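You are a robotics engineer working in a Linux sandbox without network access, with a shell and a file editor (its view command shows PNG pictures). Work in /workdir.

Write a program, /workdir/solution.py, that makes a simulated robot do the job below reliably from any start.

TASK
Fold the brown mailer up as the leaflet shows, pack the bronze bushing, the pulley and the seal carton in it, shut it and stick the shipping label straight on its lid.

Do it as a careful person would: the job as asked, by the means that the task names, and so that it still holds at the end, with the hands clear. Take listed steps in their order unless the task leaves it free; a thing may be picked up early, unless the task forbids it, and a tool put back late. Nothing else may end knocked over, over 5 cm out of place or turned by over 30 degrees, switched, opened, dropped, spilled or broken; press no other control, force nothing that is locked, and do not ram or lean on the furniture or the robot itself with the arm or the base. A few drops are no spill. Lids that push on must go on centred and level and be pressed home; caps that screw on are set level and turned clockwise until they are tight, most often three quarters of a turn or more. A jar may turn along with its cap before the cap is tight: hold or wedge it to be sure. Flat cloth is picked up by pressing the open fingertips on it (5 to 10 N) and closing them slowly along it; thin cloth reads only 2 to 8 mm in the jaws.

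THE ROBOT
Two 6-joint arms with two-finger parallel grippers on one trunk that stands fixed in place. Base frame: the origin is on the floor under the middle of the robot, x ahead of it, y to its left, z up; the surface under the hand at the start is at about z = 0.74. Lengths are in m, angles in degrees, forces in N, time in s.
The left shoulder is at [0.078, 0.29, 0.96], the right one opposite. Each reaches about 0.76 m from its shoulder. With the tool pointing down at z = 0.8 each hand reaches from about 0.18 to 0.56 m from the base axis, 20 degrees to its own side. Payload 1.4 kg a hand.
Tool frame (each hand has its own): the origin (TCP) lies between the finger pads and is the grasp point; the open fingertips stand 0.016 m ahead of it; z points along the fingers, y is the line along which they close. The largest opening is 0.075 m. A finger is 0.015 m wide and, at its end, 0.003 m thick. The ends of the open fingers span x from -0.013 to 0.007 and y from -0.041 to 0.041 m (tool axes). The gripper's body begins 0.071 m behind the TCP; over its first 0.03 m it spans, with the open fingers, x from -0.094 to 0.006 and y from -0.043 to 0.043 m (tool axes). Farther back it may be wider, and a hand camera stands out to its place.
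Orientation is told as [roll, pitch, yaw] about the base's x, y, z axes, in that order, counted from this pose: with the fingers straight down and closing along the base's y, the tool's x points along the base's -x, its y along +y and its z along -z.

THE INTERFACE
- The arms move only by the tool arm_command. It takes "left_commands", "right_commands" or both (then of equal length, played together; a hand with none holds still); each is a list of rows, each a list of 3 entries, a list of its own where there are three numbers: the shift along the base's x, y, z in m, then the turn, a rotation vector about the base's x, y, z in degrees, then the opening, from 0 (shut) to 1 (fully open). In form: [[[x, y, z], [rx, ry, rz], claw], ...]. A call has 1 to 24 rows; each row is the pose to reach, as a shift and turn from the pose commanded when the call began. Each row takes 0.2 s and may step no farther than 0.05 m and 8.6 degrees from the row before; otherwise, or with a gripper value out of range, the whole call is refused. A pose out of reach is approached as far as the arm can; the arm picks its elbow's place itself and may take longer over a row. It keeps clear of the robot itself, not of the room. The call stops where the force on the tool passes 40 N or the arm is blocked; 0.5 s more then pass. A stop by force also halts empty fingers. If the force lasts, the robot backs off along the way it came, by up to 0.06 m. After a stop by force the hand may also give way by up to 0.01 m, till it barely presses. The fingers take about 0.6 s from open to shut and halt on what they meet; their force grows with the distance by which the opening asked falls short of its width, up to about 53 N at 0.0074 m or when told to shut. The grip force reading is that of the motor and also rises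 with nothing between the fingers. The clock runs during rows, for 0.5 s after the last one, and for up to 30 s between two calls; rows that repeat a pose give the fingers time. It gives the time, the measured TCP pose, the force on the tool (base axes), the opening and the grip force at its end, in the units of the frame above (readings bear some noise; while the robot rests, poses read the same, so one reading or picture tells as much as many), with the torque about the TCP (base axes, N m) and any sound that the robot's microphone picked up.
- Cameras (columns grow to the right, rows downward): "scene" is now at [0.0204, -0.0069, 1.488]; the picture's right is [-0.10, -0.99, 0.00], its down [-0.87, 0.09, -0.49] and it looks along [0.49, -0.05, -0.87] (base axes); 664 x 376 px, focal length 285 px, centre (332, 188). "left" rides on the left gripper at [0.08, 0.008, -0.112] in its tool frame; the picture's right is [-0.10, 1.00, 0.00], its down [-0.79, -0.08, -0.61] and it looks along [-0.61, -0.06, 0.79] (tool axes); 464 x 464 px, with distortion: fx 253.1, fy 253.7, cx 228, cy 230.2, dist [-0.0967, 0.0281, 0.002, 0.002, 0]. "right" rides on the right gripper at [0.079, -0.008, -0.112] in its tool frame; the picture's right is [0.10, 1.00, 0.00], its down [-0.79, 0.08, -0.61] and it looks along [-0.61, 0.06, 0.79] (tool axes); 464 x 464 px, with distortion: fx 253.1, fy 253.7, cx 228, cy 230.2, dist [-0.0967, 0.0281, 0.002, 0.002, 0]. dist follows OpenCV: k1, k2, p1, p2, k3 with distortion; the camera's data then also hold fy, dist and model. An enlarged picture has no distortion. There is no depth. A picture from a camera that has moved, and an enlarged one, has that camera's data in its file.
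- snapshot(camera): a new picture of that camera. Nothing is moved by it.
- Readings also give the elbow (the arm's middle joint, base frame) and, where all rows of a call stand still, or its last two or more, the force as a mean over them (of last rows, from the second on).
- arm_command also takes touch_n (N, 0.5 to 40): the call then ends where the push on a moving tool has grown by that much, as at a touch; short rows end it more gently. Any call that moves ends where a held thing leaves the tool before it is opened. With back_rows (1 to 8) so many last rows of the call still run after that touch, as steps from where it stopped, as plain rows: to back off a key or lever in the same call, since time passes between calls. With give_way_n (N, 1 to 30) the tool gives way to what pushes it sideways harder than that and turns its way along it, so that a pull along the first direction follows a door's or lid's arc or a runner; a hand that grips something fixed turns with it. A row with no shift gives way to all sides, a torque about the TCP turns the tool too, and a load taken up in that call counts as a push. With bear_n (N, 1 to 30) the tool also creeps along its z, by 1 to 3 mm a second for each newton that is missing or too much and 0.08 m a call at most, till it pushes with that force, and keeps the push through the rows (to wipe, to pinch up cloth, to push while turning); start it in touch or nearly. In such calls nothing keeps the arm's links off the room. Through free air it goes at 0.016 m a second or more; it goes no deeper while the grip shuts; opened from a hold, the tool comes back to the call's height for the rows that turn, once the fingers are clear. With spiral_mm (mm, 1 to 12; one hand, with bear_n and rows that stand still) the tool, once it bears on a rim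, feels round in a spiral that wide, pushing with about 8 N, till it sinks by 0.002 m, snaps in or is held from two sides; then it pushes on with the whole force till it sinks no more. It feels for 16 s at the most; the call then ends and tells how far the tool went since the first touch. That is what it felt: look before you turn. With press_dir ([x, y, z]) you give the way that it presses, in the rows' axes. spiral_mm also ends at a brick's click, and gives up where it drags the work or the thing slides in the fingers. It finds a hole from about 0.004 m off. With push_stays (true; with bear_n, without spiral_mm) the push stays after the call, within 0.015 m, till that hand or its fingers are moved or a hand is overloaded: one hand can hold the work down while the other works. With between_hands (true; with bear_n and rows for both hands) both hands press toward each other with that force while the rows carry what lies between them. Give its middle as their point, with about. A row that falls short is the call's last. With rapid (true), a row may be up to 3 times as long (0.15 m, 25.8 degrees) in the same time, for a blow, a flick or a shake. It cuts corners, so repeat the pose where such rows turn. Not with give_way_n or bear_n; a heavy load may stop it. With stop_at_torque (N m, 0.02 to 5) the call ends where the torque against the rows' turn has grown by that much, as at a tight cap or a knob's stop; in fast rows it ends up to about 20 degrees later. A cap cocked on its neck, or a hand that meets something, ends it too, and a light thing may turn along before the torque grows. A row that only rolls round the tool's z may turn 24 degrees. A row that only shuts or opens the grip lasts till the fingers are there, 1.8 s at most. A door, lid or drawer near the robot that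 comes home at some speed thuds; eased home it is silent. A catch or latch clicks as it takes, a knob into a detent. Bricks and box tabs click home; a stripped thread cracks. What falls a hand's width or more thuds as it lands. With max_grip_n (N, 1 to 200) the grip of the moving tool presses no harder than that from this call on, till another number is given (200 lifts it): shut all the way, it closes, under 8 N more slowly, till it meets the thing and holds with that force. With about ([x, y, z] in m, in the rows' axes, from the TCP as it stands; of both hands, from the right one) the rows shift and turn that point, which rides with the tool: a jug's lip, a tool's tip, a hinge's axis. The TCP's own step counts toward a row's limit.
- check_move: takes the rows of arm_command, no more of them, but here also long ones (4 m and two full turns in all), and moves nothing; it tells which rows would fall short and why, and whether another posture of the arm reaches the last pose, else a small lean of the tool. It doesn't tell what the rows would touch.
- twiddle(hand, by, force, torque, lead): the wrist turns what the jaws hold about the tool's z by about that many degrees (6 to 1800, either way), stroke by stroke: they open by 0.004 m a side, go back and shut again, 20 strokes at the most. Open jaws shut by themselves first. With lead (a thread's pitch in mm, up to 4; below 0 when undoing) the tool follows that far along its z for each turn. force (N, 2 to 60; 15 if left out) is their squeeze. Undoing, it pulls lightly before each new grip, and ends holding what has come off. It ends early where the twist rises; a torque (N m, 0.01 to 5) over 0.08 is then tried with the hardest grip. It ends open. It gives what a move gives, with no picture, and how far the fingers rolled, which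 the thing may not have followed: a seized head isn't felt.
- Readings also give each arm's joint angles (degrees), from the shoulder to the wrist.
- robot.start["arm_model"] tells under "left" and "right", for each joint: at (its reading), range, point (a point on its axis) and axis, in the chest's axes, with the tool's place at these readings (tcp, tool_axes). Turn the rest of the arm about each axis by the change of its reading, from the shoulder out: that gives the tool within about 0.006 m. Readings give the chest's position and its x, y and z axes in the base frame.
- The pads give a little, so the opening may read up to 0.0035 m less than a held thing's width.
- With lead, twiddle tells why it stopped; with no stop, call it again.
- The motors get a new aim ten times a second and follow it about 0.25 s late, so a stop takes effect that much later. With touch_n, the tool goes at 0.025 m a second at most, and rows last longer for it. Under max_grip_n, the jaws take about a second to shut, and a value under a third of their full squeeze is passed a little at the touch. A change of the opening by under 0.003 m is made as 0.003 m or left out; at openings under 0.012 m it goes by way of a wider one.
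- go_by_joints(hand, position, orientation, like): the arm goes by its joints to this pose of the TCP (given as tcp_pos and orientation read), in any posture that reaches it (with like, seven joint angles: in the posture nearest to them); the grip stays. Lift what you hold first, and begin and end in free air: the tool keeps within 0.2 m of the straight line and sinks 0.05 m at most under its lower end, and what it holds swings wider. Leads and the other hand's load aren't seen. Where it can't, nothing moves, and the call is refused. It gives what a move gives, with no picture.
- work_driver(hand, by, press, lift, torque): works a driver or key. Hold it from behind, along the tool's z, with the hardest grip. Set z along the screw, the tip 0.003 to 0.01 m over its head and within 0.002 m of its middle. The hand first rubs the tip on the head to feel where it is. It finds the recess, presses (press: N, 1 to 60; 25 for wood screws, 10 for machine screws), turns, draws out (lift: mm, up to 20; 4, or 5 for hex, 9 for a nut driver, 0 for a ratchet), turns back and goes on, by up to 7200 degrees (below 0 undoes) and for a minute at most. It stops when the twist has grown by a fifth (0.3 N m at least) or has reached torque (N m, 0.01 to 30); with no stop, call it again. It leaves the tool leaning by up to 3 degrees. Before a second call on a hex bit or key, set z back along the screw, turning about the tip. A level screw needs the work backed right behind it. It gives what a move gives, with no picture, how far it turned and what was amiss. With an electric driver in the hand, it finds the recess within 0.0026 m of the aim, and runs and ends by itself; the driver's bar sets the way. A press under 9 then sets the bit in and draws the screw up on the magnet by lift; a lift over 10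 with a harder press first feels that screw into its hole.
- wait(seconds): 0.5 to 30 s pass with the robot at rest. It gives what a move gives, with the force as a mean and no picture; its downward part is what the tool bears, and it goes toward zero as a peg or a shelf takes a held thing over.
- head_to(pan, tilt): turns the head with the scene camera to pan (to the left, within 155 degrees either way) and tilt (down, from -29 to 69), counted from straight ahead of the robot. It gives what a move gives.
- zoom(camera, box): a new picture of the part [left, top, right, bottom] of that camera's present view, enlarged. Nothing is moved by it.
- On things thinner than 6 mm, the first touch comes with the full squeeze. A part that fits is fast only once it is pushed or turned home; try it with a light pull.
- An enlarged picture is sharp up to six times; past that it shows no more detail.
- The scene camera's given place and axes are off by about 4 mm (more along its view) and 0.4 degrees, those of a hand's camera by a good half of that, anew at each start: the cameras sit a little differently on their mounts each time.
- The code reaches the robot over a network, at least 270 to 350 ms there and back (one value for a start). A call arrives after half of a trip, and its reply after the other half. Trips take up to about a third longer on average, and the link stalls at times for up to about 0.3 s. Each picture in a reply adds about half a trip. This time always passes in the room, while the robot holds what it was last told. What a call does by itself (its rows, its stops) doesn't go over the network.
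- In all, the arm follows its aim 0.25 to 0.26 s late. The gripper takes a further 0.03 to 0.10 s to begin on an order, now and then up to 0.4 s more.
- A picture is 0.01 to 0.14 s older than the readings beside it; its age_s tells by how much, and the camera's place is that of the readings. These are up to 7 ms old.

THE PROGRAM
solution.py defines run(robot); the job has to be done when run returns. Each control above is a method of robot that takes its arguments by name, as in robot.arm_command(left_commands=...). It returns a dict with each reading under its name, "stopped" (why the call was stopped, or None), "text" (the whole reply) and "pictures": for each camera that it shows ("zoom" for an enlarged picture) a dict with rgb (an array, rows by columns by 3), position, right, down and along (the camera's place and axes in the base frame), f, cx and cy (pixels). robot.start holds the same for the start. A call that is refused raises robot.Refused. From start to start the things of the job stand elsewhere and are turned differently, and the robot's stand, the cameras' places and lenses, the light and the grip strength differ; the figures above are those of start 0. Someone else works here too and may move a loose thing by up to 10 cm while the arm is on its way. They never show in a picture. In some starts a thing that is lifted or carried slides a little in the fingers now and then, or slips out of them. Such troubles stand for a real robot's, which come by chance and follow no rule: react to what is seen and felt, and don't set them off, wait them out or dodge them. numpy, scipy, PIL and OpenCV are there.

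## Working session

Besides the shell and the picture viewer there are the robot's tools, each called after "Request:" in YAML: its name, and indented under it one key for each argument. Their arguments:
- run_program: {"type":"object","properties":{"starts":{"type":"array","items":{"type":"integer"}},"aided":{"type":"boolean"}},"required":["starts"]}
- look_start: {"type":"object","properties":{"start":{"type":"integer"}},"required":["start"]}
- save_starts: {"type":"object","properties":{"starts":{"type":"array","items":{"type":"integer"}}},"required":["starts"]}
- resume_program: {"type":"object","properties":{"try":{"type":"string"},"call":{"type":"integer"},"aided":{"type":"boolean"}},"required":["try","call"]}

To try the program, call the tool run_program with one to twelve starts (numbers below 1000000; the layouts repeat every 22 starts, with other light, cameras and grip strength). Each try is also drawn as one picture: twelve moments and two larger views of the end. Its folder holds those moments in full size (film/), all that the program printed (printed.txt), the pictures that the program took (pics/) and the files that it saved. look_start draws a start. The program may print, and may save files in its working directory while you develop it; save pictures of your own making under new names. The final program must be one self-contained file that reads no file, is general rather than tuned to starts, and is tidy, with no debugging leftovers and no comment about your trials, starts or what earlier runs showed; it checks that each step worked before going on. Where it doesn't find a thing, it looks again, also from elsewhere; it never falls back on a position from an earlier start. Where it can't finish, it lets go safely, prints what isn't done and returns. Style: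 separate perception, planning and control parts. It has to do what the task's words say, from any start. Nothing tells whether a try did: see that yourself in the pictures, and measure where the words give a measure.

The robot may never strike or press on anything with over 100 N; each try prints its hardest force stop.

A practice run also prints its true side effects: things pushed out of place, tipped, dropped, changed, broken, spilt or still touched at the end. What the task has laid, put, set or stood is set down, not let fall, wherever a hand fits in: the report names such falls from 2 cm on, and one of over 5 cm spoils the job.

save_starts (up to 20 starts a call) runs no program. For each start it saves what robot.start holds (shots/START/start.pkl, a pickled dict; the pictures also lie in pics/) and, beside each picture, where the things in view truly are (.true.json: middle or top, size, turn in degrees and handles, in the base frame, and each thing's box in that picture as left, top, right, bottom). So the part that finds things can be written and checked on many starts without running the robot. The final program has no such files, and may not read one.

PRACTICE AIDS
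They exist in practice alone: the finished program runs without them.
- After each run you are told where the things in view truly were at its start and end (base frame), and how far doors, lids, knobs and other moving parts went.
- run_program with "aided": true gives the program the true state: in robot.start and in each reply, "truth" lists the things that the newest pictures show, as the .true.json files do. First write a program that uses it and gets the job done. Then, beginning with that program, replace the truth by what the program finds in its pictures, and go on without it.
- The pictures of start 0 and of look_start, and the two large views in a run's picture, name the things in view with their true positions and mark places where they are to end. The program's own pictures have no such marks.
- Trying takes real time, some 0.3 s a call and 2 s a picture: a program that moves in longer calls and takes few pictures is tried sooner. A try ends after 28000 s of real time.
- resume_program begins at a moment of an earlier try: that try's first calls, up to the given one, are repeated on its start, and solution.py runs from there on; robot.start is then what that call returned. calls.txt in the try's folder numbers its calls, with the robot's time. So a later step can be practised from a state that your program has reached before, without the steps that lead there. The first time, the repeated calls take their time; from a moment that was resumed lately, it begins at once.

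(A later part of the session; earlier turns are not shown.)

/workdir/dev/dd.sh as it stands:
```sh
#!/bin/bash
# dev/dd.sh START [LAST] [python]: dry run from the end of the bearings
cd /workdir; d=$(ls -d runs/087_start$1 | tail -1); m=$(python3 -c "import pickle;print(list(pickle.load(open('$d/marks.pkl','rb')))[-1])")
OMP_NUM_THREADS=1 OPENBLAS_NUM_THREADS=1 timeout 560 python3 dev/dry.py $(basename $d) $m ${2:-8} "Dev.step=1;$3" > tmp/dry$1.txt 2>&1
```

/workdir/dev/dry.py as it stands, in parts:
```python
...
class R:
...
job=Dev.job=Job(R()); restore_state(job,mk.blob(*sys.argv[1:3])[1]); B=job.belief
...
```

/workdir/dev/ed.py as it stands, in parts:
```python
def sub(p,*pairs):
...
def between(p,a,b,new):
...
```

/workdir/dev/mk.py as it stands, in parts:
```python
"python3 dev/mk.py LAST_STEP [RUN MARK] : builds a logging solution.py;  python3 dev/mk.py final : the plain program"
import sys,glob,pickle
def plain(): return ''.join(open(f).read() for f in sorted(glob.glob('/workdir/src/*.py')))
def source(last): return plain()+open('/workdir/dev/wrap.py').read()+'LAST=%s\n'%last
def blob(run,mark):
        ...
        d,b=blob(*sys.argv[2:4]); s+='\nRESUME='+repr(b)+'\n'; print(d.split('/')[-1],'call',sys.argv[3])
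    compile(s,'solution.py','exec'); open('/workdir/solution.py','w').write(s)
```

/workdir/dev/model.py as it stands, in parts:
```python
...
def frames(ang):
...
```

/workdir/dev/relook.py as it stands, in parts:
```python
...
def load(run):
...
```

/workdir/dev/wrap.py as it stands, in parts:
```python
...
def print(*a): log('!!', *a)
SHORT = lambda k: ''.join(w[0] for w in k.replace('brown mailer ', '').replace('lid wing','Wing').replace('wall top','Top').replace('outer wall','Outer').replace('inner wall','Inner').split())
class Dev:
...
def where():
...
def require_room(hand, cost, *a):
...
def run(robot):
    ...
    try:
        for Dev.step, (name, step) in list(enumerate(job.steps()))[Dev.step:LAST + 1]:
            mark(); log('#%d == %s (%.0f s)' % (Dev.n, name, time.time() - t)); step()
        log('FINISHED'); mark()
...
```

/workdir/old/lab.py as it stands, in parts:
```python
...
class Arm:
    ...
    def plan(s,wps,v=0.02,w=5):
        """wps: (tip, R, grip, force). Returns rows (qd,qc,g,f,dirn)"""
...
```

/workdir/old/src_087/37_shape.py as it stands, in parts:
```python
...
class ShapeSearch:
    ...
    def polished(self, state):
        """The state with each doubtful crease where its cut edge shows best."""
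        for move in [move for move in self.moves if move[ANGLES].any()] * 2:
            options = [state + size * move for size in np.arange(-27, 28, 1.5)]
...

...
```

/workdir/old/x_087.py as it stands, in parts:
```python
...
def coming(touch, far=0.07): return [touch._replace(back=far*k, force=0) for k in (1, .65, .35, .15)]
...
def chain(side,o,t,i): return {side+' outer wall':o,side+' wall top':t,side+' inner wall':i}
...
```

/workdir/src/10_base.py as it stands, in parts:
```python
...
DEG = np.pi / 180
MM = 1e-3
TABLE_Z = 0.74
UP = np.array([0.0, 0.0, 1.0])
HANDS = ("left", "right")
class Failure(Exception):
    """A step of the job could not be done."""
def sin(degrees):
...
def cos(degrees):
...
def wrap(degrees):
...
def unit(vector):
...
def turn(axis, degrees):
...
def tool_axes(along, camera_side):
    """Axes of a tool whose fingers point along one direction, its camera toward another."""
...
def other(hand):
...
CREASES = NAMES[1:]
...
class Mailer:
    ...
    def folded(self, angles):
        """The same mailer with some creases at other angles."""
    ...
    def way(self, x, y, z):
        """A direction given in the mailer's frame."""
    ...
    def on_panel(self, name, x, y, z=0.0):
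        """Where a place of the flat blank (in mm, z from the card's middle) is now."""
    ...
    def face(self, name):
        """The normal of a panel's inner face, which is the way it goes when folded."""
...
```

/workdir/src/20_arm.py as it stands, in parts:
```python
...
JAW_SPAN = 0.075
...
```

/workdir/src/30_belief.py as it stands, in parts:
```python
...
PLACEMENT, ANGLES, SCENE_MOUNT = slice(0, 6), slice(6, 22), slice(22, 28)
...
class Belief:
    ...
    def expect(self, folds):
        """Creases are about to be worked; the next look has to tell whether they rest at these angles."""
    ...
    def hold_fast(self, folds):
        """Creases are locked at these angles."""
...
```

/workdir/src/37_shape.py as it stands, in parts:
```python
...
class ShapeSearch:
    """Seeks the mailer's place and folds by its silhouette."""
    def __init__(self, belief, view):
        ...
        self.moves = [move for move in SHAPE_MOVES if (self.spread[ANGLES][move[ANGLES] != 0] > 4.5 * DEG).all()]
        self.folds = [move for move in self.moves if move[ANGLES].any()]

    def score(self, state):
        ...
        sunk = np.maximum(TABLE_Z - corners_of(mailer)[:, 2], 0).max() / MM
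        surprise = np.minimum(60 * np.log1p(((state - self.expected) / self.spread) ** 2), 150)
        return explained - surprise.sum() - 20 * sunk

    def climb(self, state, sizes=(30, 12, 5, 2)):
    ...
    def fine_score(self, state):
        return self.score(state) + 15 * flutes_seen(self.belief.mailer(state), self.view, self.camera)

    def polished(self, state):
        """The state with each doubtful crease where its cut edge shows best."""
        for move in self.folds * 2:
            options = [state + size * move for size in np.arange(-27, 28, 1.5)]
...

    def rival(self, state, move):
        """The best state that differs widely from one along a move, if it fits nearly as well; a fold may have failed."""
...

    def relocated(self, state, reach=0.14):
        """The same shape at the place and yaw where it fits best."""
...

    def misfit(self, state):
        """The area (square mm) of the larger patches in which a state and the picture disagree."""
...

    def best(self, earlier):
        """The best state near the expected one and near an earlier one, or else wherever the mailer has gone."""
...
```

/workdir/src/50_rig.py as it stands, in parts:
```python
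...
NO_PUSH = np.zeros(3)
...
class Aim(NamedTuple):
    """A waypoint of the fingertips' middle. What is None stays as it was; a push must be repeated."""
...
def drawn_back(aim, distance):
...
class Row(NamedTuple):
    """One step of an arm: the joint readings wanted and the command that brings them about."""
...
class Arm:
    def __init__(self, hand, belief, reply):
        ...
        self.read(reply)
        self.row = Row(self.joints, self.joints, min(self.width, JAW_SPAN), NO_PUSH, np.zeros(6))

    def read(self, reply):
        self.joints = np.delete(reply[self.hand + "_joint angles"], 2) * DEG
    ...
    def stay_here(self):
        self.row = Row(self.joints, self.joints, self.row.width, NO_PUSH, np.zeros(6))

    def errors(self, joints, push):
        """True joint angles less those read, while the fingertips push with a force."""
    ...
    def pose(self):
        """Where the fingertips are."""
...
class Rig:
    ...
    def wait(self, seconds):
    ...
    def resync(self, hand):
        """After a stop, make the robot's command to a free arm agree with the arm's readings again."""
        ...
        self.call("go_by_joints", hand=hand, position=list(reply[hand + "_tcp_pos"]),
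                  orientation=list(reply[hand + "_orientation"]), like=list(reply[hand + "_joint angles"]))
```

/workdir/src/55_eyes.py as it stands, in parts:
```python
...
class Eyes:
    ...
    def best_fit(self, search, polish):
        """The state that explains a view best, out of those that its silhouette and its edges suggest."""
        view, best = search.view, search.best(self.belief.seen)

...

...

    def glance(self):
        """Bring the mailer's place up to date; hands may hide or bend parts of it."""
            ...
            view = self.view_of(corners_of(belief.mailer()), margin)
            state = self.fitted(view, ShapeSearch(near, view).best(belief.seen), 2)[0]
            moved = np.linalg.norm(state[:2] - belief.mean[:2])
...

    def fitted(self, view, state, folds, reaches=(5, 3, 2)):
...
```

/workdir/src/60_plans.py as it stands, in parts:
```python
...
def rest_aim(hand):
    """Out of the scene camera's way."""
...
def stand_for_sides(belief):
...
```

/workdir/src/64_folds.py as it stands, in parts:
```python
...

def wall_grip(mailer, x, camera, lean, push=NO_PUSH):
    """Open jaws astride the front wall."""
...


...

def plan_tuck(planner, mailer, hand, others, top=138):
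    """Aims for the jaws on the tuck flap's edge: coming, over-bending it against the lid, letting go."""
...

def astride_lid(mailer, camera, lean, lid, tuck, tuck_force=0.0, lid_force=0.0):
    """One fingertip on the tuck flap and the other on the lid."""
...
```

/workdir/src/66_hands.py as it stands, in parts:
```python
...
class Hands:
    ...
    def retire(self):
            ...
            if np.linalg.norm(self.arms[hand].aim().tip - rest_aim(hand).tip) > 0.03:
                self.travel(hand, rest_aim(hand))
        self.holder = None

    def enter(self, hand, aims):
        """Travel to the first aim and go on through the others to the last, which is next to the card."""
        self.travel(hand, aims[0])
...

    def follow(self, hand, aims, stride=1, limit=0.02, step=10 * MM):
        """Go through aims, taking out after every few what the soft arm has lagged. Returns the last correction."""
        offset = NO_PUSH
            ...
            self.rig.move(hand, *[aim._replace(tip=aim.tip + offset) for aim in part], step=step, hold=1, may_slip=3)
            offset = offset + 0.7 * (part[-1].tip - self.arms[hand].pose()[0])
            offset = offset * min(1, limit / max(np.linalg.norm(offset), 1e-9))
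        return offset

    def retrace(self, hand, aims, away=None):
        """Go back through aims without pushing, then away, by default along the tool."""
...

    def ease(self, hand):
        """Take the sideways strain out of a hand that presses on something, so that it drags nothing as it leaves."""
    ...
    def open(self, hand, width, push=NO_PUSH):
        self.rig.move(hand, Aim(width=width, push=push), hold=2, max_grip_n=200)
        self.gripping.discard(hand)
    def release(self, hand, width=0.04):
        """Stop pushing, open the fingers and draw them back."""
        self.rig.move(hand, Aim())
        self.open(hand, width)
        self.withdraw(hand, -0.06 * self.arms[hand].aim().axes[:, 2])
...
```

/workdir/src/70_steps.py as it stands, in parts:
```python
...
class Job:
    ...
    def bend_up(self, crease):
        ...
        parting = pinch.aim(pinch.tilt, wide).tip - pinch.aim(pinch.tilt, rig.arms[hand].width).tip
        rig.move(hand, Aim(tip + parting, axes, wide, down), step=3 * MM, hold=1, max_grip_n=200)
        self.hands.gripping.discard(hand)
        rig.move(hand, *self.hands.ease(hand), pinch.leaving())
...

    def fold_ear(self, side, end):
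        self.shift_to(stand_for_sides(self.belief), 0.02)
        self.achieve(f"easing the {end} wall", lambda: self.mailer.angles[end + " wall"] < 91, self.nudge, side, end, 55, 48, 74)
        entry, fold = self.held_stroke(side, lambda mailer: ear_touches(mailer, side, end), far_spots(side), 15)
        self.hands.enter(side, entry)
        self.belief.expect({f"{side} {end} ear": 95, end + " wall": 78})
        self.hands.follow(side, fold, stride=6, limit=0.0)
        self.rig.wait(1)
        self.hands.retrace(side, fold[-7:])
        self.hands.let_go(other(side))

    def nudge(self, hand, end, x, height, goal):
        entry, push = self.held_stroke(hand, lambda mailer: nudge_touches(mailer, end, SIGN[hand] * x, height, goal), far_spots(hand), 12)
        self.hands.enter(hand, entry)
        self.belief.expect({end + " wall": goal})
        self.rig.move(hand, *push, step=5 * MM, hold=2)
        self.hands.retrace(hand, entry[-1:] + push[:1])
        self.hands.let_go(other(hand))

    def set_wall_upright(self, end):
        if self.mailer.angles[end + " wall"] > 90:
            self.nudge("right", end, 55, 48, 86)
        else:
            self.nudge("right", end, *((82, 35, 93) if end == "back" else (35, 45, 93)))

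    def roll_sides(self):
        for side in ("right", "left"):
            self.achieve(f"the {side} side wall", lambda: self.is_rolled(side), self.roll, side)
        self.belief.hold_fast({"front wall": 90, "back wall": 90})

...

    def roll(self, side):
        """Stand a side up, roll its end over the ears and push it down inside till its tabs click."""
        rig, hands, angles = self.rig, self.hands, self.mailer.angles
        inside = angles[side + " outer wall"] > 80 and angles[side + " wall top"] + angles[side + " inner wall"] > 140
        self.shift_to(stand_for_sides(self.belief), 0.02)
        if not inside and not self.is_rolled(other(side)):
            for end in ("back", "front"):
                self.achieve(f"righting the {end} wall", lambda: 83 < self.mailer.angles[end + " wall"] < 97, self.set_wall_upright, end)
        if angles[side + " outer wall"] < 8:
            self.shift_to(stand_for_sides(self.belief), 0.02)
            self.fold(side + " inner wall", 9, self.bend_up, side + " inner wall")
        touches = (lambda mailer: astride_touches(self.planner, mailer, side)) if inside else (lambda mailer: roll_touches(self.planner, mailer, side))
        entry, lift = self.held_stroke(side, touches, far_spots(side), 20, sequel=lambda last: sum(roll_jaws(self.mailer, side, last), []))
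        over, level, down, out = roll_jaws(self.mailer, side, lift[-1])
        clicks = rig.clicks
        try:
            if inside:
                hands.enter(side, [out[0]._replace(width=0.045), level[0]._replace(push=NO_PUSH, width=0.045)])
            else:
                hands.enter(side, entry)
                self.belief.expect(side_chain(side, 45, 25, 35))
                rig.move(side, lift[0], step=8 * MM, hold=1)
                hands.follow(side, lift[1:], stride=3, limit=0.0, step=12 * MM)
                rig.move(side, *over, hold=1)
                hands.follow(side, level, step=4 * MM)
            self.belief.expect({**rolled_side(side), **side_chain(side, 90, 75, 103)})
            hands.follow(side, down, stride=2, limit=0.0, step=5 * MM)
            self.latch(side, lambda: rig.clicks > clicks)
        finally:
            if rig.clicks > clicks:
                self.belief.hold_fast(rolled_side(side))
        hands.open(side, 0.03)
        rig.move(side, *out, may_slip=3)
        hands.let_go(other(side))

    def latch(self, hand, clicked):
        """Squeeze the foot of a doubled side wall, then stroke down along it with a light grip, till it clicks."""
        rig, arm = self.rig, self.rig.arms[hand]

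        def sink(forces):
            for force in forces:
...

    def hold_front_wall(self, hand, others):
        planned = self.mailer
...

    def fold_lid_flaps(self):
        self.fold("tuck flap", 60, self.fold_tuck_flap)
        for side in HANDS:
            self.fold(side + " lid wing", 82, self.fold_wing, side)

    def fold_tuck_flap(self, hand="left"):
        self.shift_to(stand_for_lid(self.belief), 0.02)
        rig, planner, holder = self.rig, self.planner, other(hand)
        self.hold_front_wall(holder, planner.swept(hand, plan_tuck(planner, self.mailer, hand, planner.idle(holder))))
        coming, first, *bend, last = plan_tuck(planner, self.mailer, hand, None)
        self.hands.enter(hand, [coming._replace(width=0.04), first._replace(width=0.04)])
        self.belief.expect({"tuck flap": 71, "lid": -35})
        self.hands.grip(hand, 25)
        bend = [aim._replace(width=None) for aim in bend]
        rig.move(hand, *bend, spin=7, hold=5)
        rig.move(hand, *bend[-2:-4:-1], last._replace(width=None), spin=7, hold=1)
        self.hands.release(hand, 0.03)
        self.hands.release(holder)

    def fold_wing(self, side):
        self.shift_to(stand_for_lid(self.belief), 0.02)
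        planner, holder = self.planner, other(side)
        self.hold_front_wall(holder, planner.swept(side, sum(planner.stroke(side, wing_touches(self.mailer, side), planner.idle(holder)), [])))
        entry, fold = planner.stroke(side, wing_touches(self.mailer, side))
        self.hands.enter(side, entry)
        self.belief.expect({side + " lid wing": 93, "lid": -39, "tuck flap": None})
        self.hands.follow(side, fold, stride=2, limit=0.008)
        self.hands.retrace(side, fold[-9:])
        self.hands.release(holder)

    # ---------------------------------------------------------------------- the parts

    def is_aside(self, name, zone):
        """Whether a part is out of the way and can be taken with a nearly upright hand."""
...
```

View /workdir/tmp/a.png

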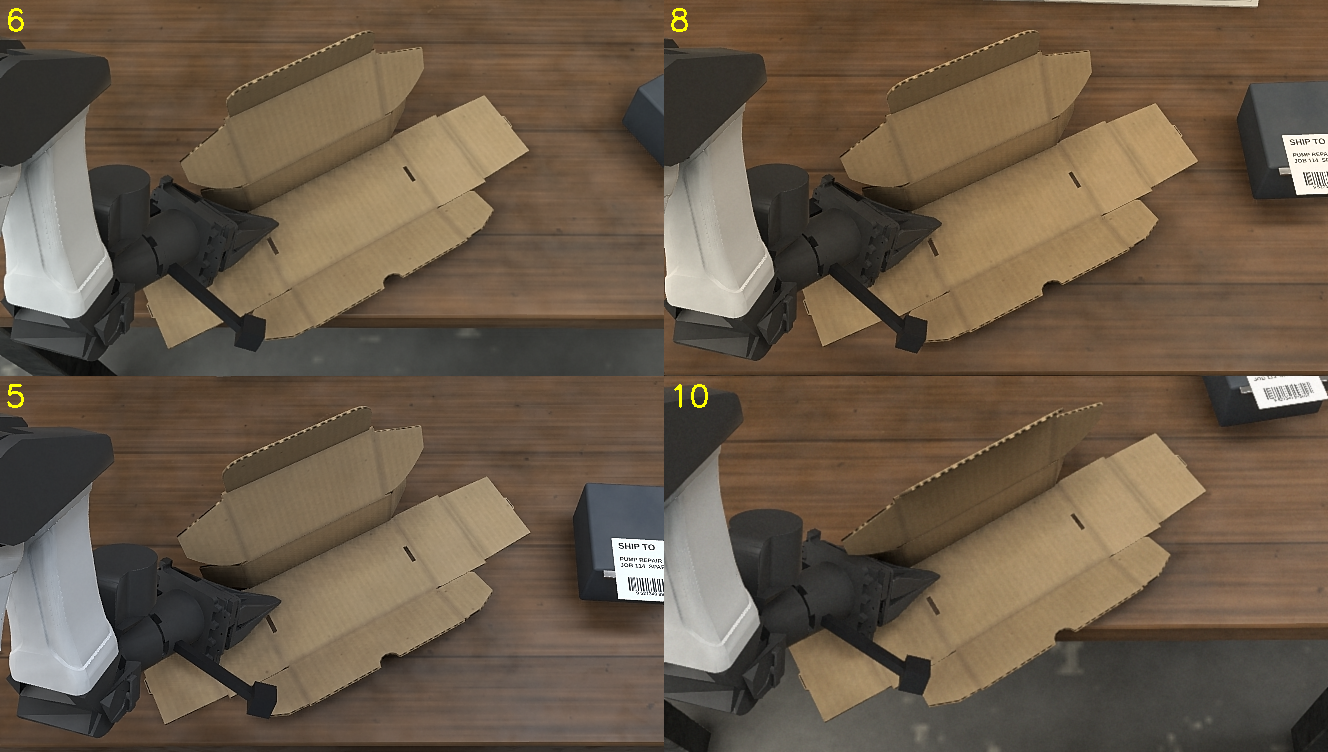

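```bash
cd /workdir && python3 - <<'E'
import sys; sys.path.insert(0,'dev')
from ed import *
# --- perception
sub('src/37_shape.py','''        surprise = np.minimum(60 * np.log1p(((state - self.expected) / self.spread) ** 2), 150)
''','''        surprise = np.minimum(60 * np.log1p(((state - self.expected) / self.spread) ** 2), self.most_surprise)
''','''        self.folds = [move for move in self.moves if move[ANGLES].any()]
''','''        ears = np.r_[np.zeros(ANGLES.start, bool), [crease.endswith("ear") for crease in CREASES]]
        self.ear_moves, self.most_surprise = [move for move in self.moves if move[ears].any()], np.where(ears, 100, np.inf)
''','for move in self.folds * 2:','for move in [move for move in self.moves if move[ANGLES].any()] * 2:')
between('src/37_shape.py','    def rival(self','    def relocated(self','''    def ears_sought(self, state):
        """The state with each ear where its cut edge shows best; the silhouette seldom tells whether it is folded."""
        for move in self.ear_moves:
            options = [state + (angle - state @ move / DEG ** 2) * move for angle in np.arange(-60, 130, 2.0)]
            state = max([state] + options, key=self.fine_score)
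        return state

''')
s=open('src/37_shape.py').read(); i=s.index('    def best(self, earlier)')
open('src/37_shape.py','w').write(s[:i]+'''    def candidates(self, earlier):
        """States near the expected one and near an earlier one, or else wherever the mailer has gone; the best first."""
        options = [self.climb(self.expected), self.climb(earlier)]
        if self.misfit(max(options, key=lambda option: option[0])[1]) > 400:
            options += [self.climb(self.relocated(start), (12, 5, 30, 12, 5, 2)) for start in (self.expected, earlier)]
        return [state for _, state in sorted(options, key=lambda option: -option[0])]
''')
between('src/55_eyes.py','        view, best = search.view','    def glance(self)','''        view, (best, second, *_) = search.view, search.candidates(self.belief.seen)

        def chosen(fits):
            return max(fits, key=lambda fit: search.fine_score(fit[0]) + 10 * fit[1])[0]

        fits = [self.fitted(view, best, 4), self.fitted(view, np.r_[best[PLACEMENT], self.belief.mean[ANGLES]], 6, (10, 7, 5, 3, 2))]
        if polish:
            fits += [self.fitted(view, search.polished(state), 1.5) for state, _ in fits] + [self.fitted(view, second, 4)]
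            fits += [self.fitted(view, search.ears_sought(chosen(fits)), 2)]
        return chosen(fits)

''')
sub('src/55_eyes.py','ShapeSearch(near, view).best(belief.seen)','ShapeSearch(near, view).candidates(belief.seen)[0]')
sub('src/37_shape.py','+ 15 * flutes_seen','+ 18 * flutes_seen')
# --- stops leave the command adrift
sub('src/50_rig.py','''        self.row = Row(self.joints, self.joints, min(self.width, JAW_SPAN), NO_PUSH, np.zeros(6))
''','''        self.row = Row(self.joints, self.joints, min(self.width, JAW_SPAN), NO_PUSH, np.zeros(6))
        self.adrift = False  # whether a stop has left the robot's command to this arm uncertain
''','''        self.row = Row(self.joints, self.joints, self.row.width, NO_PUSH, np.zeros(6))
''','''        self.row = Row(self.joints, self.joints, self.row.width, NO_PUSH, np.zeros(6))
        self.adrift = True
''','''like=list(reply[hand + "_joint angles"]))
''','''like=list(reply[hand + "_joint angles"]))
        arm.adrift = False
''')
sub('src/66_hands.py','''                self.travel(hand, rest_aim(hand))
        self.holder = None
''','''                self.travel(hand, rest_aim(hand))
            if self.arms[hand].adrift:
                self.rig.resync(hand)
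        self.holder = None
''','''    def follow(self, hand, aims, stride=1, limit=0.02, step=10 * MM):
''','''    def follow(self, hand, aims, stride=1, limit=0.02, step=10 * MM, blocked=np.inf):
''','''            offset = offset + 0.7 * (part[-1].tip - self.arms[hand].pose()[0])
''','''            lag = part[-1].tip - self.arms[hand].pose()[0]
            if np.linalg.norm(lag) > blocked:
                raise Failure(f"the {hand} hand is held up")
            offset = offset + 0.7 * lag
''','''    def retrace(self''','''    def press_to(self, hand, aim, way):
        """Push on along a way till the fingertips have got as far as an aim."""
        beyond = 0.0
        for _ in range(4):
            lag = (aim.tip - self.arms[hand].pose()[0]) @ way
            if lag < 1.5 * MM or beyond > 0.02:
                return
            beyond += lag
            self.rig.move(hand, aim._replace(tip=aim.tip + beyond * way), step=4 * MM, hold=2)

    def retrace(self''','''    def ease(self, hand):''','''    def relax(self, hand):
        """Stop pushing, and stay where the fingertips have got to."""
        self.rig.move(hand, Aim(self.arms[hand].pose()[0]), hold=2, may_slip=3)

    def ease(self, hand):''','''        self.rig.move(hand, Aim(width=width, push=push), hold=2, max_grip_n=200)''','''        self.rig.move(hand, Aim(width=width, push=push), hold=2, may_slip=1, max_grip_n=200)''',
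'''        self.rig.move(hand, Aim())
        self.open(hand, width)''','''        self.relax(hand)
        self.open(hand, width)''')
# --- plans
between('src/64_folds.py','def plan_tuck(','def astride_lid(','''def plan_twist(planner, hand, flap, stages, pushes, ways, others):
    """Aims for jaws on a flap's edge: coming, turning it through stages, letting go. Ways are spots and slants of the grip."""
    stages, pushes = stages[:1] + stages, [NO_PUSH] + pushes

    def sequence(spot, slant, camera):
        aims = []
        for number, (stage, push) in enumerate(zip(stages, pushes)):
            rotation = stage.frames[flap][0]
            out, across = rotation @ [sin(slant), cos(slant), 0], rotation @ [cos(slant), -sin(slant), 0]
            tip = stage.on_panel(flap, *spot) + (0.04 * out if number == 0 else 0)
            aims.append(Aim(tip, tool_axes(-out, camera * across), 0.03 if number < 2 else 0.006, push))
        return aims

    sequences = [sequence(*way, camera) for way in ways for camera in (-1, 1)]
    cost, number = planner.choose(hand, sequences, [[stage] for stage in stages], others)
    require_room(hand, cost)
    return sequences[number]


def plan_tuck(planner, mailer, hand, others, top=138):
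    """The twist that over-bends the tuck flap against the lid."""
    tuck, lid = mailer.angles["tuck flap"], mailer.angles["lid"]
    stages = [mailer.folded({"tuck flap": tuck + share * (top - tuck), "lid": lid + min(1, 1.3 * share) * (-72 - lid)})
              for share in np.linspace(0, 1, 9)]
    pushes = [-stage.face("lid") * 0.5 * min(number, 5) for number, stage in enumerate(stages)]
    ways = [((SIGN[hand] * x, 247.8), SIGN[hand] * slant) for x in (-15, 0, 20) for slant in (30, 38, 45, 52, 60)]
    return plan_twist(planner, hand, "tuck flap", stages + [mailer.folded({"tuck flap": 71, "lid": lid - 3})], pushes + [NO_PUSH], ways, others)


def plan_wing(planner, mailer, side, others, top=106):
    """The twist that gives a wing its first fold; a finger that pushed on the flat wing would bend the lid instead."""
    wing, lid = side + " lid wing", mailer.angles["lid"]
    angles = [*np.linspace(mailer.angles[wing], top, 8), 54]
    stages = [mailer.folded({wing: angle, "lid": lid if number == 0 else min(lid, -15)}) for number, angle in enumerate(angles)]
    ways = [((SIGN[side] * (130 - 17 * sin(slant)), 188 - 17 * cos(slant)), SIGN[side] * slant) for slant in (30, 40, 50, 60, 70, 80)]
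    return plan_twist(planner, side, wing, stages, [NO_PUSH] * len(stages), ways, others)


def wing_touches(mailer, side):
    """Entry behind a half-folded wing, and the stroke that presses it flat on the lid, which sways and gives."""
    wing = side + " lid wing"
    start, lid, spot = mailer.angles[wing], mailer.angles["lid"], (SIGN[side] * 123, 164)
    first, second = (touch_on(mailer, wing, spot, {wing: start - behind}, shapes=[{}, {"lid": lid + 6}]) for behind in (30, 12))
    fold = [second]
    for angle in [*np.linspace(start + 8, 135, 6), 150, 163, 172, 174]:
        sway = np.interp(angle, [start, start + 20, 105, 135, 150, 163, 172, 174], [lid, lid + 7, lid, lid - 7, *(min(lid - 12, -36) - np.array([0, 7, 14, 18]))])
        ahead = {wing: min(angle, 172), "lid": sway}
        fold.append(touch_on(mailer, wing, spot, ahead, (0.4 * angle + 30) / 41))
    return [coming_to(first), fold]


''')
sub('src/64_folds.py','''def wall_grip(mailer''','''def rehook(mailer, side, axes):
    """Tilted jaws that come astride a side which has sprung open again, and stand it up."""
    sign, outer, aims = SIGN[side], side + " outer wall", []
    for angle, tilt in [(angle, 118 - angle) for angle in np.linspace(min(mailer.angles[outer], 90) - 8, 89, 4)] + [(89, 0)]:
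        rotation = turn(mailer.way(0, sign, 0), tilt)
        place = mailer.folded({outer: angle}).on_panel(outer, sign * 146, ROLL_Y, -1.4)
        aims.append(Aim(place + rotation @ mailer.way(-sign * 0.018, 0, 0), rotation @ axes, 0.036))
    return aims


def wall_grip(mailer''')
# --- steps
sub('src/70_steps.py','''step=3 * MM, hold=1, max_grip_n=200)
        self.hands.gripping''','''step=3 * MM, hold=1, may_slip=2, max_grip_n=200)
        self.hands.gripping''')
between('src/70_steps.py','    def fold_ear(self','    def roll_sides(self','''    def fold_ear(self, side, end):
        ear, wall = f"{side} {end} ear", end + " wall"
        self.shift_to(stand_for_sides(self.belief), 0.02)
        self.achieve(f"easing the {wall}", lambda: self.mailer.angles[wall] < 85, self.nudge, side, end, 55, 48, 77)
        entry, fold = self.held_stroke(side, lambda mailer: ear_touches(mailer, side, end), far_spots(side), 15)
        self.hands.enter(side, entry)
        self.belief.expect({ear: 5, wall: None})
        self.hands.follow(side, fold, stride=3, limit=0.0, blocked=0.024)
        self.belief.expect({ear: 95, wall: 76})
        self.rig.wait(1)
        self.hands.retrace(side, fold[-7:])
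        self.hands.let_go(other(side))

    def nudge(self, hand, end, x, height, goal):
        entry, push = self.held_stroke(hand, lambda mailer: nudge_touches(mailer, end, SIGN[hand] * x, height, goal), far_spots(hand), 12)
        self.hands.enter(hand, entry)
        self.belief.expect({end + " wall": goal})
        self.rig.move(hand, *push, step=5 * MM, hold=2)
        self.hands.press_to(hand, push[-1], unit(push[-1].push))
        self.hands.retrace(hand, entry[-1:] + push[:1])
        self.hands.let_go(other(hand))

    def set_wall_upright(self, end):
        if self.mailer.angles[end + " wall"] > 90:
            self.nudge("right", end, 55, 48, 86)
        else:
            self.nudge("right", end, *((82, 35, 95) if end == "back" else (35, 45, 91)))

''')
between('src/70_steps.py','    def roll(self','    def hold_front_wall(','''    def roll(self, side):
        """Stand a side up, roll its end over the ears and push it down inside till its tabs click."""
        rig, hands, angles = self.rig, self.hands, self.mailer.angles
        self.shift_to(stand_for_sides(self.belief), 0.02)
        if angles[side + " outer wall"] > 35 and angles[side + " wall top"] + angles[side + " inner wall"] > 75:
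            down, out = self.hook_again(side)
        else:
            down, out = self.hook(side)
        clicks = rig.clicks
        try:
            self.belief.expect({**rolled_side(side), **side_chain(side, 62, 57, 50)})
            hands.follow(side, down, stride=2, limit=0.0, step=5 * MM)
            self.latch(side, lambda: rig.clicks > clicks)
        finally:
            if rig.clicks > clicks:
                self.belief.hold_fast(rolled_side(side))
        hands.open(side, 0.03)
        rig.move(side, *out, may_slip=3)
        hands.let_go(other(side))

    def hook(self, side):
        """Lift a side and press its end level over the ears. Returns the aims that take it down, and those out."""
        rig, hands = self.rig, self.hands
        if not self.is_rolled(other(side)):
            for end in ("back", "front"):
                self.achieve(f"righting the {end} wall", lambda: 83 < self.mailer.angles[end + " wall"] < 97, self.set_wall_upright, end)
        if self.mailer.angles[side + " outer wall"] < 8:
            self.fold(side + " inner wall", 9, self.bend_up, side + " inner wall")
            self.shift_to(stand_for_sides(self.belief), 0.02)
        entry, lift = self.held_stroke(side, lambda mailer: roll_touches(self.planner, mailer, side), far_spots(side), 16,
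                                       sequel=lambda last: sum(roll_jaws(self.mailer, side, last), []))
        over, level, down, out = roll_jaws(self.mailer, side, lift[-1])
        hands.enter(side, entry)
        self.belief.expect(side_chain(side, 45, 10, 20))
        rig.move(side, lift[0], step=8 * MM, hold=1)
        hands.follow(side, lift[1:], stride=3, limit=0.0, step=12 * MM)
        if self.rig.arms[side].pose()[0][2] < TABLE_Z + 0.06:
            raise Failure("the finger did not get under the side")
        rig.move(side, *over, hold=1, may_slip=3)
        hands.follow(side, level, step=4 * MM)
        return down, out

    def hook_again(self, side):
        _, (above,) = self.held_stroke(side, lambda mailer: astride_touches(self.planner, mailer, side), far_spots(side), 16,
                                       sequel=lambda last: sum(roll_jaws(self.mailer, side, last), []))
        first, *standing = rehook(self.mailer, side, above.axes)
        self.hands.enter(side, [drawn_back(first, 0.05), first])
        self.rig.move(side, *standing, step=6 * MM, hold=1, may_slip=3)
        _, _, down, out = roll_jaws(self.mailer, side, above)
        return down[1:], out

    def latch(self, hand, clicked):
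        """Squeeze the foot of a doubled side wall, then take it higher up and push it down, till it clicks."""
        rig, hands, arm = self.rig, self.hands, self.rig.arms[hand]

        def sink(forces):
            for force in forces:
                if not clicked() and arm.pose()[0][2] > TABLE_Z + 0.011:
                    rig.move(hand, Aim(np.r_[arm.aim().tip[:2], arm.pose()[0][2] - 4 * MM], push=-force * UP), step=4 * MM, hold=1, may_slip=3)

        sink((6, 10))
        hands.grip(hand, 25)
        for force in (11, 15, 18):
            hands.relax(hand)
            if clicked():
                return
            hands.open(hand, 0.02)
            rig.move(hand, Aim(np.r_[arm.pose()[0][:2], TABLE_Z + 0.026]), step=6 * MM, hold=1, may_slip=3)
            hands.grip(hand, force)
            sink((force + 3, force + 8, min(force + 13, 27)))
        hands.relax(hand)

''')
between('src/70_steps.py','    def fold_lid_flaps(self','    # ---------------------------------------------------------------------- the parts','''    def fold_lid_flaps(self):
        self.fold("tuck flap", 60, self.twist, "left", plan_tuck, {"tuck flap": 71, "lid": -30})
        for side in HANDS:
            self.fold(side + " lid wing", 82, self.fold_wing, side)

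    def twist(self, hand, plan, rest):
        """Take a flap of the lid in the jaws and bend it over while the other hand holds the box."""
        self.shift_to(stand_for_lid(self.belief), 0.02)
        rig, planner, holder = self.rig, self.planner, other(hand)
        self.hold_front_wall(holder, planner.swept(hand, plan(planner, self.mailer, hand, planner.idle(holder))))
        coming, first, *bend, last = plan(planner, self.mailer, hand, None)
        self.hands.enter(hand, [coming._replace(width=0.04), first._replace(width=0.04)])
        self.belief.expect(rest)
        self.hands.grip(hand, 25)
        bend = [aim._replace(width=None) for aim in bend]
        rig.move(hand, *bend, spin=7, hold=5)
        rig.move(hand, *bend[-2:-4:-1], last._replace(width=None), spin=7, hold=1)
        self.hands.release(hand, 0.03)
        self.hands.release(holder)

    def fold_wing(self, side):
        planner, holder, wing = self.planner, other(side), side + " lid wing"
        self.fold(wing, 36, self.twist, side, plan_wing, {wing: 53, "lid": None})
        self.shift_to(stand_for_lid(self.belief), 0.02)
        self.hold_front_wall(holder, planner.swept(side, sum(planner.stroke(side, wing_touches(self.mailer, side), planner.idle(holder)), [])))
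        entry, fold = planner.stroke(side, wing_touches(self.mailer, side))
        self.hands.enter(side, entry)
        self.belief.expect({wing: 93, "lid": -35, "tuck flap": None})
        self.hands.follow(side, fold, stride=2, limit=0.008)
        self.hands.retrace(side, fold[-9:])
        self.hands.release(holder)

''')
sub('dev/mk.py',"    compile(s,","    if len(sys.argv)>4: s+=open(sys.argv[4]).read()\n    compile(s,")
sub('dev/wrap.py',"    try:\n        for Dev.step,","    try:\n        if 'experiment' in globals() and experiment(job): return\n        for Dev.step,")
E
grep -n "SX" src/*.py; (TELL=8 dev/dd.sh 5 8 & IF="r=='090_start5' and k<75 or r=='090_start6' and k>90 or r=='090_start10' and k<50" python3 dev/looks.py '090_*' | cut -c1-150; wait) ; sed -n '/rolling/,$p' tmp/dry5.txt | cut -c1-170
```

```text
src/60_plans.py:96:    return Stand(max(SX, belief.table.front + 0.045), 0.135, -90)
src/60_plans.py:99:SX = 0.40
090_start10 p41 {'bw': 12, 'l': -24, 'tf': 17}
090_start10 p44 {'l': -5}
090_start10 p46 {'l': -5}
090_start5 p38 {'tf': -10}
090_start5 p58 {'rfe': -6}
090_start5 p60 {'rfe': -5}
090_start5 p63 {'rfe': -5}
090_start5 p68 {'rfe': 80}
090_start5 p71 {'rT': 62, 'rI': -72}
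090_start5 p73 {'rT': 61, 'rI': -74}
090_start6 p97 {'rbe': -86, 'rO': -11, 'rT': 17, 'rI': 54}
090_start6 p100 {'rfe': -7, 'rbe': -27, 'rO': -9, 'rT': -32, 'rI': 35}
090_start6 p103 {'rT': 17, 'rI': 56}
27 looks, bad 13 sum 789 time 8.6
#229 == rolling the side walls (80 s)
#229 > the right side wall
  #229 > righting the back wall
  #241 > righting the front wall
  #253 > the right inner wall
    pinch right [163. -28.] z [0.0, 0.34, -0.94] tilt 36 cost 6.1
  cost left 11 hold<held_stroke
  ! ['roll', 'follow', 'move', 'move_together'] ['right'] gap 20 margin 40 low 97 body 59
  ! ['roll', 'follow', 'move', 'move_together'] ['right'] gap 22 margin 44 low 87 body 58
#285 > the left side wall
  #285 > the left inner wall
    pinch left [-163.  -28.] z [0.0, 0.34, -0.94] tilt 36 cost 5.8
  cost right 19 hold<held_stroke
  ! ['roll', 'follow', 'move', 'move_together'] ['left'] gap 19 margin 53 low 97 body 60
#317 == folding the tuck flap and the wings (103 s)
#317 > the tuck flap
  #317 > shifting the mailer
    plan left z [0.0, 0.0, -1.0] x [-1.0, 0.0, 0.0] cost 0.0
  cost right 8 plan_wall_hold<hold_front_wall
#345 > the left lid wing
  #345 > the left lid wing
    cost left inf plan_twist<plan_wing
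  !! Trouble with the left lid wing: the left hand has no room for its work
  #347 > the left lid wing
    cost left inf plan_twist<plan_wing
  !! Trouble with the left lid wing: the left hand has no room for its work
  #349 > the left lid wing
    cost left inf plan_twist<plan_wing
  !! Trouble with the left lid wing: the left hand has no room for its work
!! Trouble with the left lid wing: the left lid wing did not come right
#353 > the left lid wing
  #353 > the left lid wing
    cost left inf plan_twist<plan_wing
  !! Trouble with the left lid wing: the left hand has no room for its work
  #355 > the left lid wing
    cost left inf plan_twist<plan_wing
  !! Trouble with the left lid wing: the left hand has no room for its work
  #357 > the left lid wing
    cost left inf plan_twist<plan_wing
  !! Trouble with the left lid wing: the left hand has no room for its work
!! Trouble with the left lid wing: the left lid wing did not come right
#361 > the left lid wing
  #361 > the left lid wing
    cost left inf plan_twist<plan_wing
  !! Trouble with the left lid wing: the left hand has no room for its work
  #363 > the left lid wing
    cost left inf plan_twist<plan_wing
  !! Trouble with the left lid wing: the left hand has no room for its work
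  #365 > the left lid wing
    cost left inf plan_twist<plan_wing
  !! Trouble with the left lid wing: the left hand has no room for its work
!! Trouble with the left lid wing: the left lid wing did not come right
Traceback (most recent call last):
  File "/workdir/dev/dry.py", line 37, in <module>
    log('#%d == %s (%.0f s)'%(Dev.n,name,time.time()-t)); step()
                                                          ~~~~^^
  File "solution.py", line 2837, in fold_lid_flaps
  File "solution.py", line 2528, in fold
  File "solution.py", line 3152, in achieve
  File "solution.py", line 2525, in achieve
Failure: the left lid wing did not come right
```

```bash
cd /workdir && sed -n 85,110p src/60_plans.py; sed -n 55,94p src/20_arm.py | grep -n "limits" ; cat > tmp/dbg.py <<'E'
m=job.mailer; P=job.planner; print({SHORT(k):round(v) for k,v in m.angles.items() if abs(v)>3}, m.origin, m.yaw)
for side in HANDS:
  wing=side+' lid wing'; sg=SIGN[side]; arm=job.rig.arms[side]
  for lid in (-30,-15):
    for slant in (20,35,50,65,80):
      for cam in (-1,1):
        row=[]
        for a in (0,25,50,75,105):
            st=m.folded({wing:a,'lid':lid,'left lid wing':93} if side=='right' else {wing:a,'lid':lid}); R=st.frames[wing][0]; s_=sg*slant
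            out,ac=R@[sin(s_),cos(s_),0],R@[cos(s_),-sin(s_),0]; tip=st.on_panel(wing,sg*(130-17*sin(slant)),188-17*cos(slant)); ax=tool_axes(-out,cam*ac)
            c,j=P.costs(side,tip[None],ax[None],.006,[st],P.idle(other(side))); mg=np.minimum(j[0]-arm.chain.limits[:,0],arm.chain.limits[:,1]-j[0])/DEG
            row.append('%4.0f(J%d %3.0f)'%(min(c[0],999),np.nanargmin(mg)+1 if not np.isnan(mg).all() else 0,np.min(mg)))
        builtins.print(side,lid,slant,cam,*row)
sys.exit()
E
python3 -c "
import pickle;print(list(pickle.load(open('runs/090_start8/marks.pkl','rb'))))"; python3 dev/dry.py 090_start8 519 8 "exec(open('/workdir/tmp/dbg.py').read())"
```

```text
def stand_for_walls(belief):
    """Turned so that one hand gets under the lid from the side while the other holds the bottom."""
    x = min(max(0.39, belief.table.front + 0.075), belief.table.back - 0.285)
    stands = [Stand(x, y, -60) for y in np.arange(0.05, 0.16, 0.01)]
    return max(stands, key=lambda stand: min(room_for_blank(stand, belief), 0.03))


def stand_for_sides(belief):
    """Square to the robot, with room for the right hand between the mailer and the feeder."""
    return Stand(max(SX, belief.table.front + 0.045), 0.135, -90)


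SX = 0.40


def stand_for_lid(belief):
    """Within the reach of both hands from above."""
    return Stand(max(0.395, belief.table.front + 0.055), 0.03, -90)


TURNING_POINT = np.array([0.0, 0.035, 0.0])  # the middle of the flat blank's outline


def stands_along(corners, step=15.0):
11:        self.limits = np.radians([[-148, 173], [-88, 118], [20, 175], [-88, 88], [2, 178], [-118, 118]])
['0', '51', '71', '90', '114', '127', '138', '151', '183', '216', '231', '270', '304', '324', '346', '364', '382', '429', '479', '519', '552', '583', '612']
!! {'fw': 90, 'bw': 90, 'l': -27, 'tf': 71, 'lfe': 90, 'lbe': 90, 'lO': 90, 'lT': 89, 'lI': 91, 'rfe': 90, 'rbe': 90, 'rO': 90, 'rT': 89, 'rI': 91} [0.4 0.  0.7] -90.04436395042043
left -30 20 -1  999(J6 nan)  999(J5 nan)  999(J4 -14)  999(J4 -10)  999(J6 nan)
left -30 20 1  999(J6 nan)  999(J6  -7)  999(J6 -39)  999(J6 -53)  999(J6 -16)
left -30 35 -1  999(J6 nan)  999(J4   3)    0(J4  20)   13(J4  22)  158(J4   8)
left -30 35 1  999(J4 -20)  999(J6  -8)  999(J6 -41)  999(J6 -50)  999(J6 -13)
left -30 50 -1  999(J5 nan)    0(J4  25)    0(J4  45)    1(J4  46)  180(J4  29)
left -30 50 1  999(J4  -9)  999(J6 -11)  999(J6 -46)  999(J6 -47)  999(J6 -11)
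left -30 65 -1  999(J4 -18)    0(J5  33)    0(J5  57)    0(J3  62)   62(J4  48)
left -30 65 1  999(J4  -3)  999(J6 -19)  999(J6 -54)  999(J6 -45)  999(J6 -12)
left -30 80 -1  999(J4 -18)    0(J5  24)    0(J3  46)    0(J3  45)    0(J5  48)
left -30 80 1  999(J4  -6)  999(J6 -40)  999(J6 -63)  999(J6 -45)  999(J6 -17)
left -15 20 -1  999(J4  -0)    0(J4  15)    1(J4  23)   38(J4  25)  147(J4  17)
left -15 20 1    4(J4   6)  999(J6  -9)  999(J6 -41)  999(J6 -49)  999(J6 -10)
left -15 35 -1    4(J4   6)    0(J4  32)    0(J4  46)   13(J4  48)  156(J4  34)
left -15 35 1    0(J4  12)  999(J6  -8)  999(J6 -43)  999(J6 -47)  999(J6  -8)
left -15 50 -1    1(J4  11)    0(J5  45)    0(J3  59)    1(J3  58)  180(J4  52)
left -15 50 1    0(J4  16)  999(J6 -11)  999(J6 -47)  999(J6 -46)  999(J6  -7)
left -15 65 -1    0(J4  13)    0(J5  34)    0(J3  43)    0(J3  41)   62(J5  48)
left -15 65 1    0(J4  18)  999(J6 -19)  999(J6 -53)  999(J6 -47)  999(J6 -11)
left -15 80 -1    5(J4   5)    0(J5  24)    0(J3  29)    0(J3  27)    1(J5  36)
left -15 80 1    3(J5   9)  999(J6 -41)  999(J6 -62)  999(J6 -49)  999(J6 -22)
right -30 20 -1  999(J6 nan)  999(J6 -15)  999(J6 -47)  999(J6 -45)  999(J6  -9)
right -30 20 1  999(J6 nan)  999(J5 nan)  999(J5 nan)  999(J5 nan)  999(J6 nan)
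right -30 35 -1  999(J4  -7)  999(J6 -17)  999(J6 -51)  999(J6 -41)  999(J6  -5)
right -30 35 1  999(J5 nan)    2(J4   9)    0(J4  23)   13(J4  21)  999(J4  -2)
right -30 50 -1    4(J4   6)  999(J6 -23)  999(J6 -57)  999(J6 -38)  999(J6  -3)
right -30 50 1  999(J4 -13)    0(J4  36)    0(J4  50)    1(J4  46)  180(J4  22)
right -30 65 -1   18(J6  17)  999(J6 -35)  999(J6 -64)  999(J6 -37)  999(J6  -3)
right -30 65 1    4(J4   9)    0(J5  35)    0(J5  62)    0(J3  69)   62(J4  41)
right -30 80 -1  999(J6   3)  999(J6 -56)  999(J6 -53)  999(J6 -37)  999(J6  -8)
right -30 80 1  121(J5   5)    0(J5  30)    0(J3  48)    0(J3  52)    0(J5  44)
right -15 20 -1    0(J4  12)  999(J6 -18)  999(J6 -51)  999(J6 -40)  999(J6  -3)
right -15 20 1  999(J4   2)    0(J4  17)    1(J4  24)   38(J4  23)  147(J4  12)
right -15 35 -1    0(J6  15)  999(J6 -19)  999(J6 -53)  999(J6 -38)  999(J6   0)
right -15 35 1    0(J4  14)    0(J4  38)    0(J4  49)   13(J4  47)  156(J4  29)
right -15 50 -1    0(J6  17)  999(J6 -24)  999(J6 -57)  999(J6 -37)  999(J6   1)
right -15 50 1    0(J4  25)    0(J5  48)    0(J3  63)    1(J3  65)  180(J4  45)
right -15 65 -1    3(J6  16)  999(J6 -34)  999(J6 -62)  999(J6 -39)  999(J6  -1)
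right -15 65 1    0(J5  21)    0(J5  39)    0(J3  46)    0(J3  49)   62(J5  45)
right -15 80 -1  999(J6   2)  999(J6 -53)  999(J6 -57)  999(J6 -43)  999(J6 -10)
right -15 80 1  103(J5   7)    2(J5  32)    0(J3  32)    0(J3  35)    1(J5  32)
```

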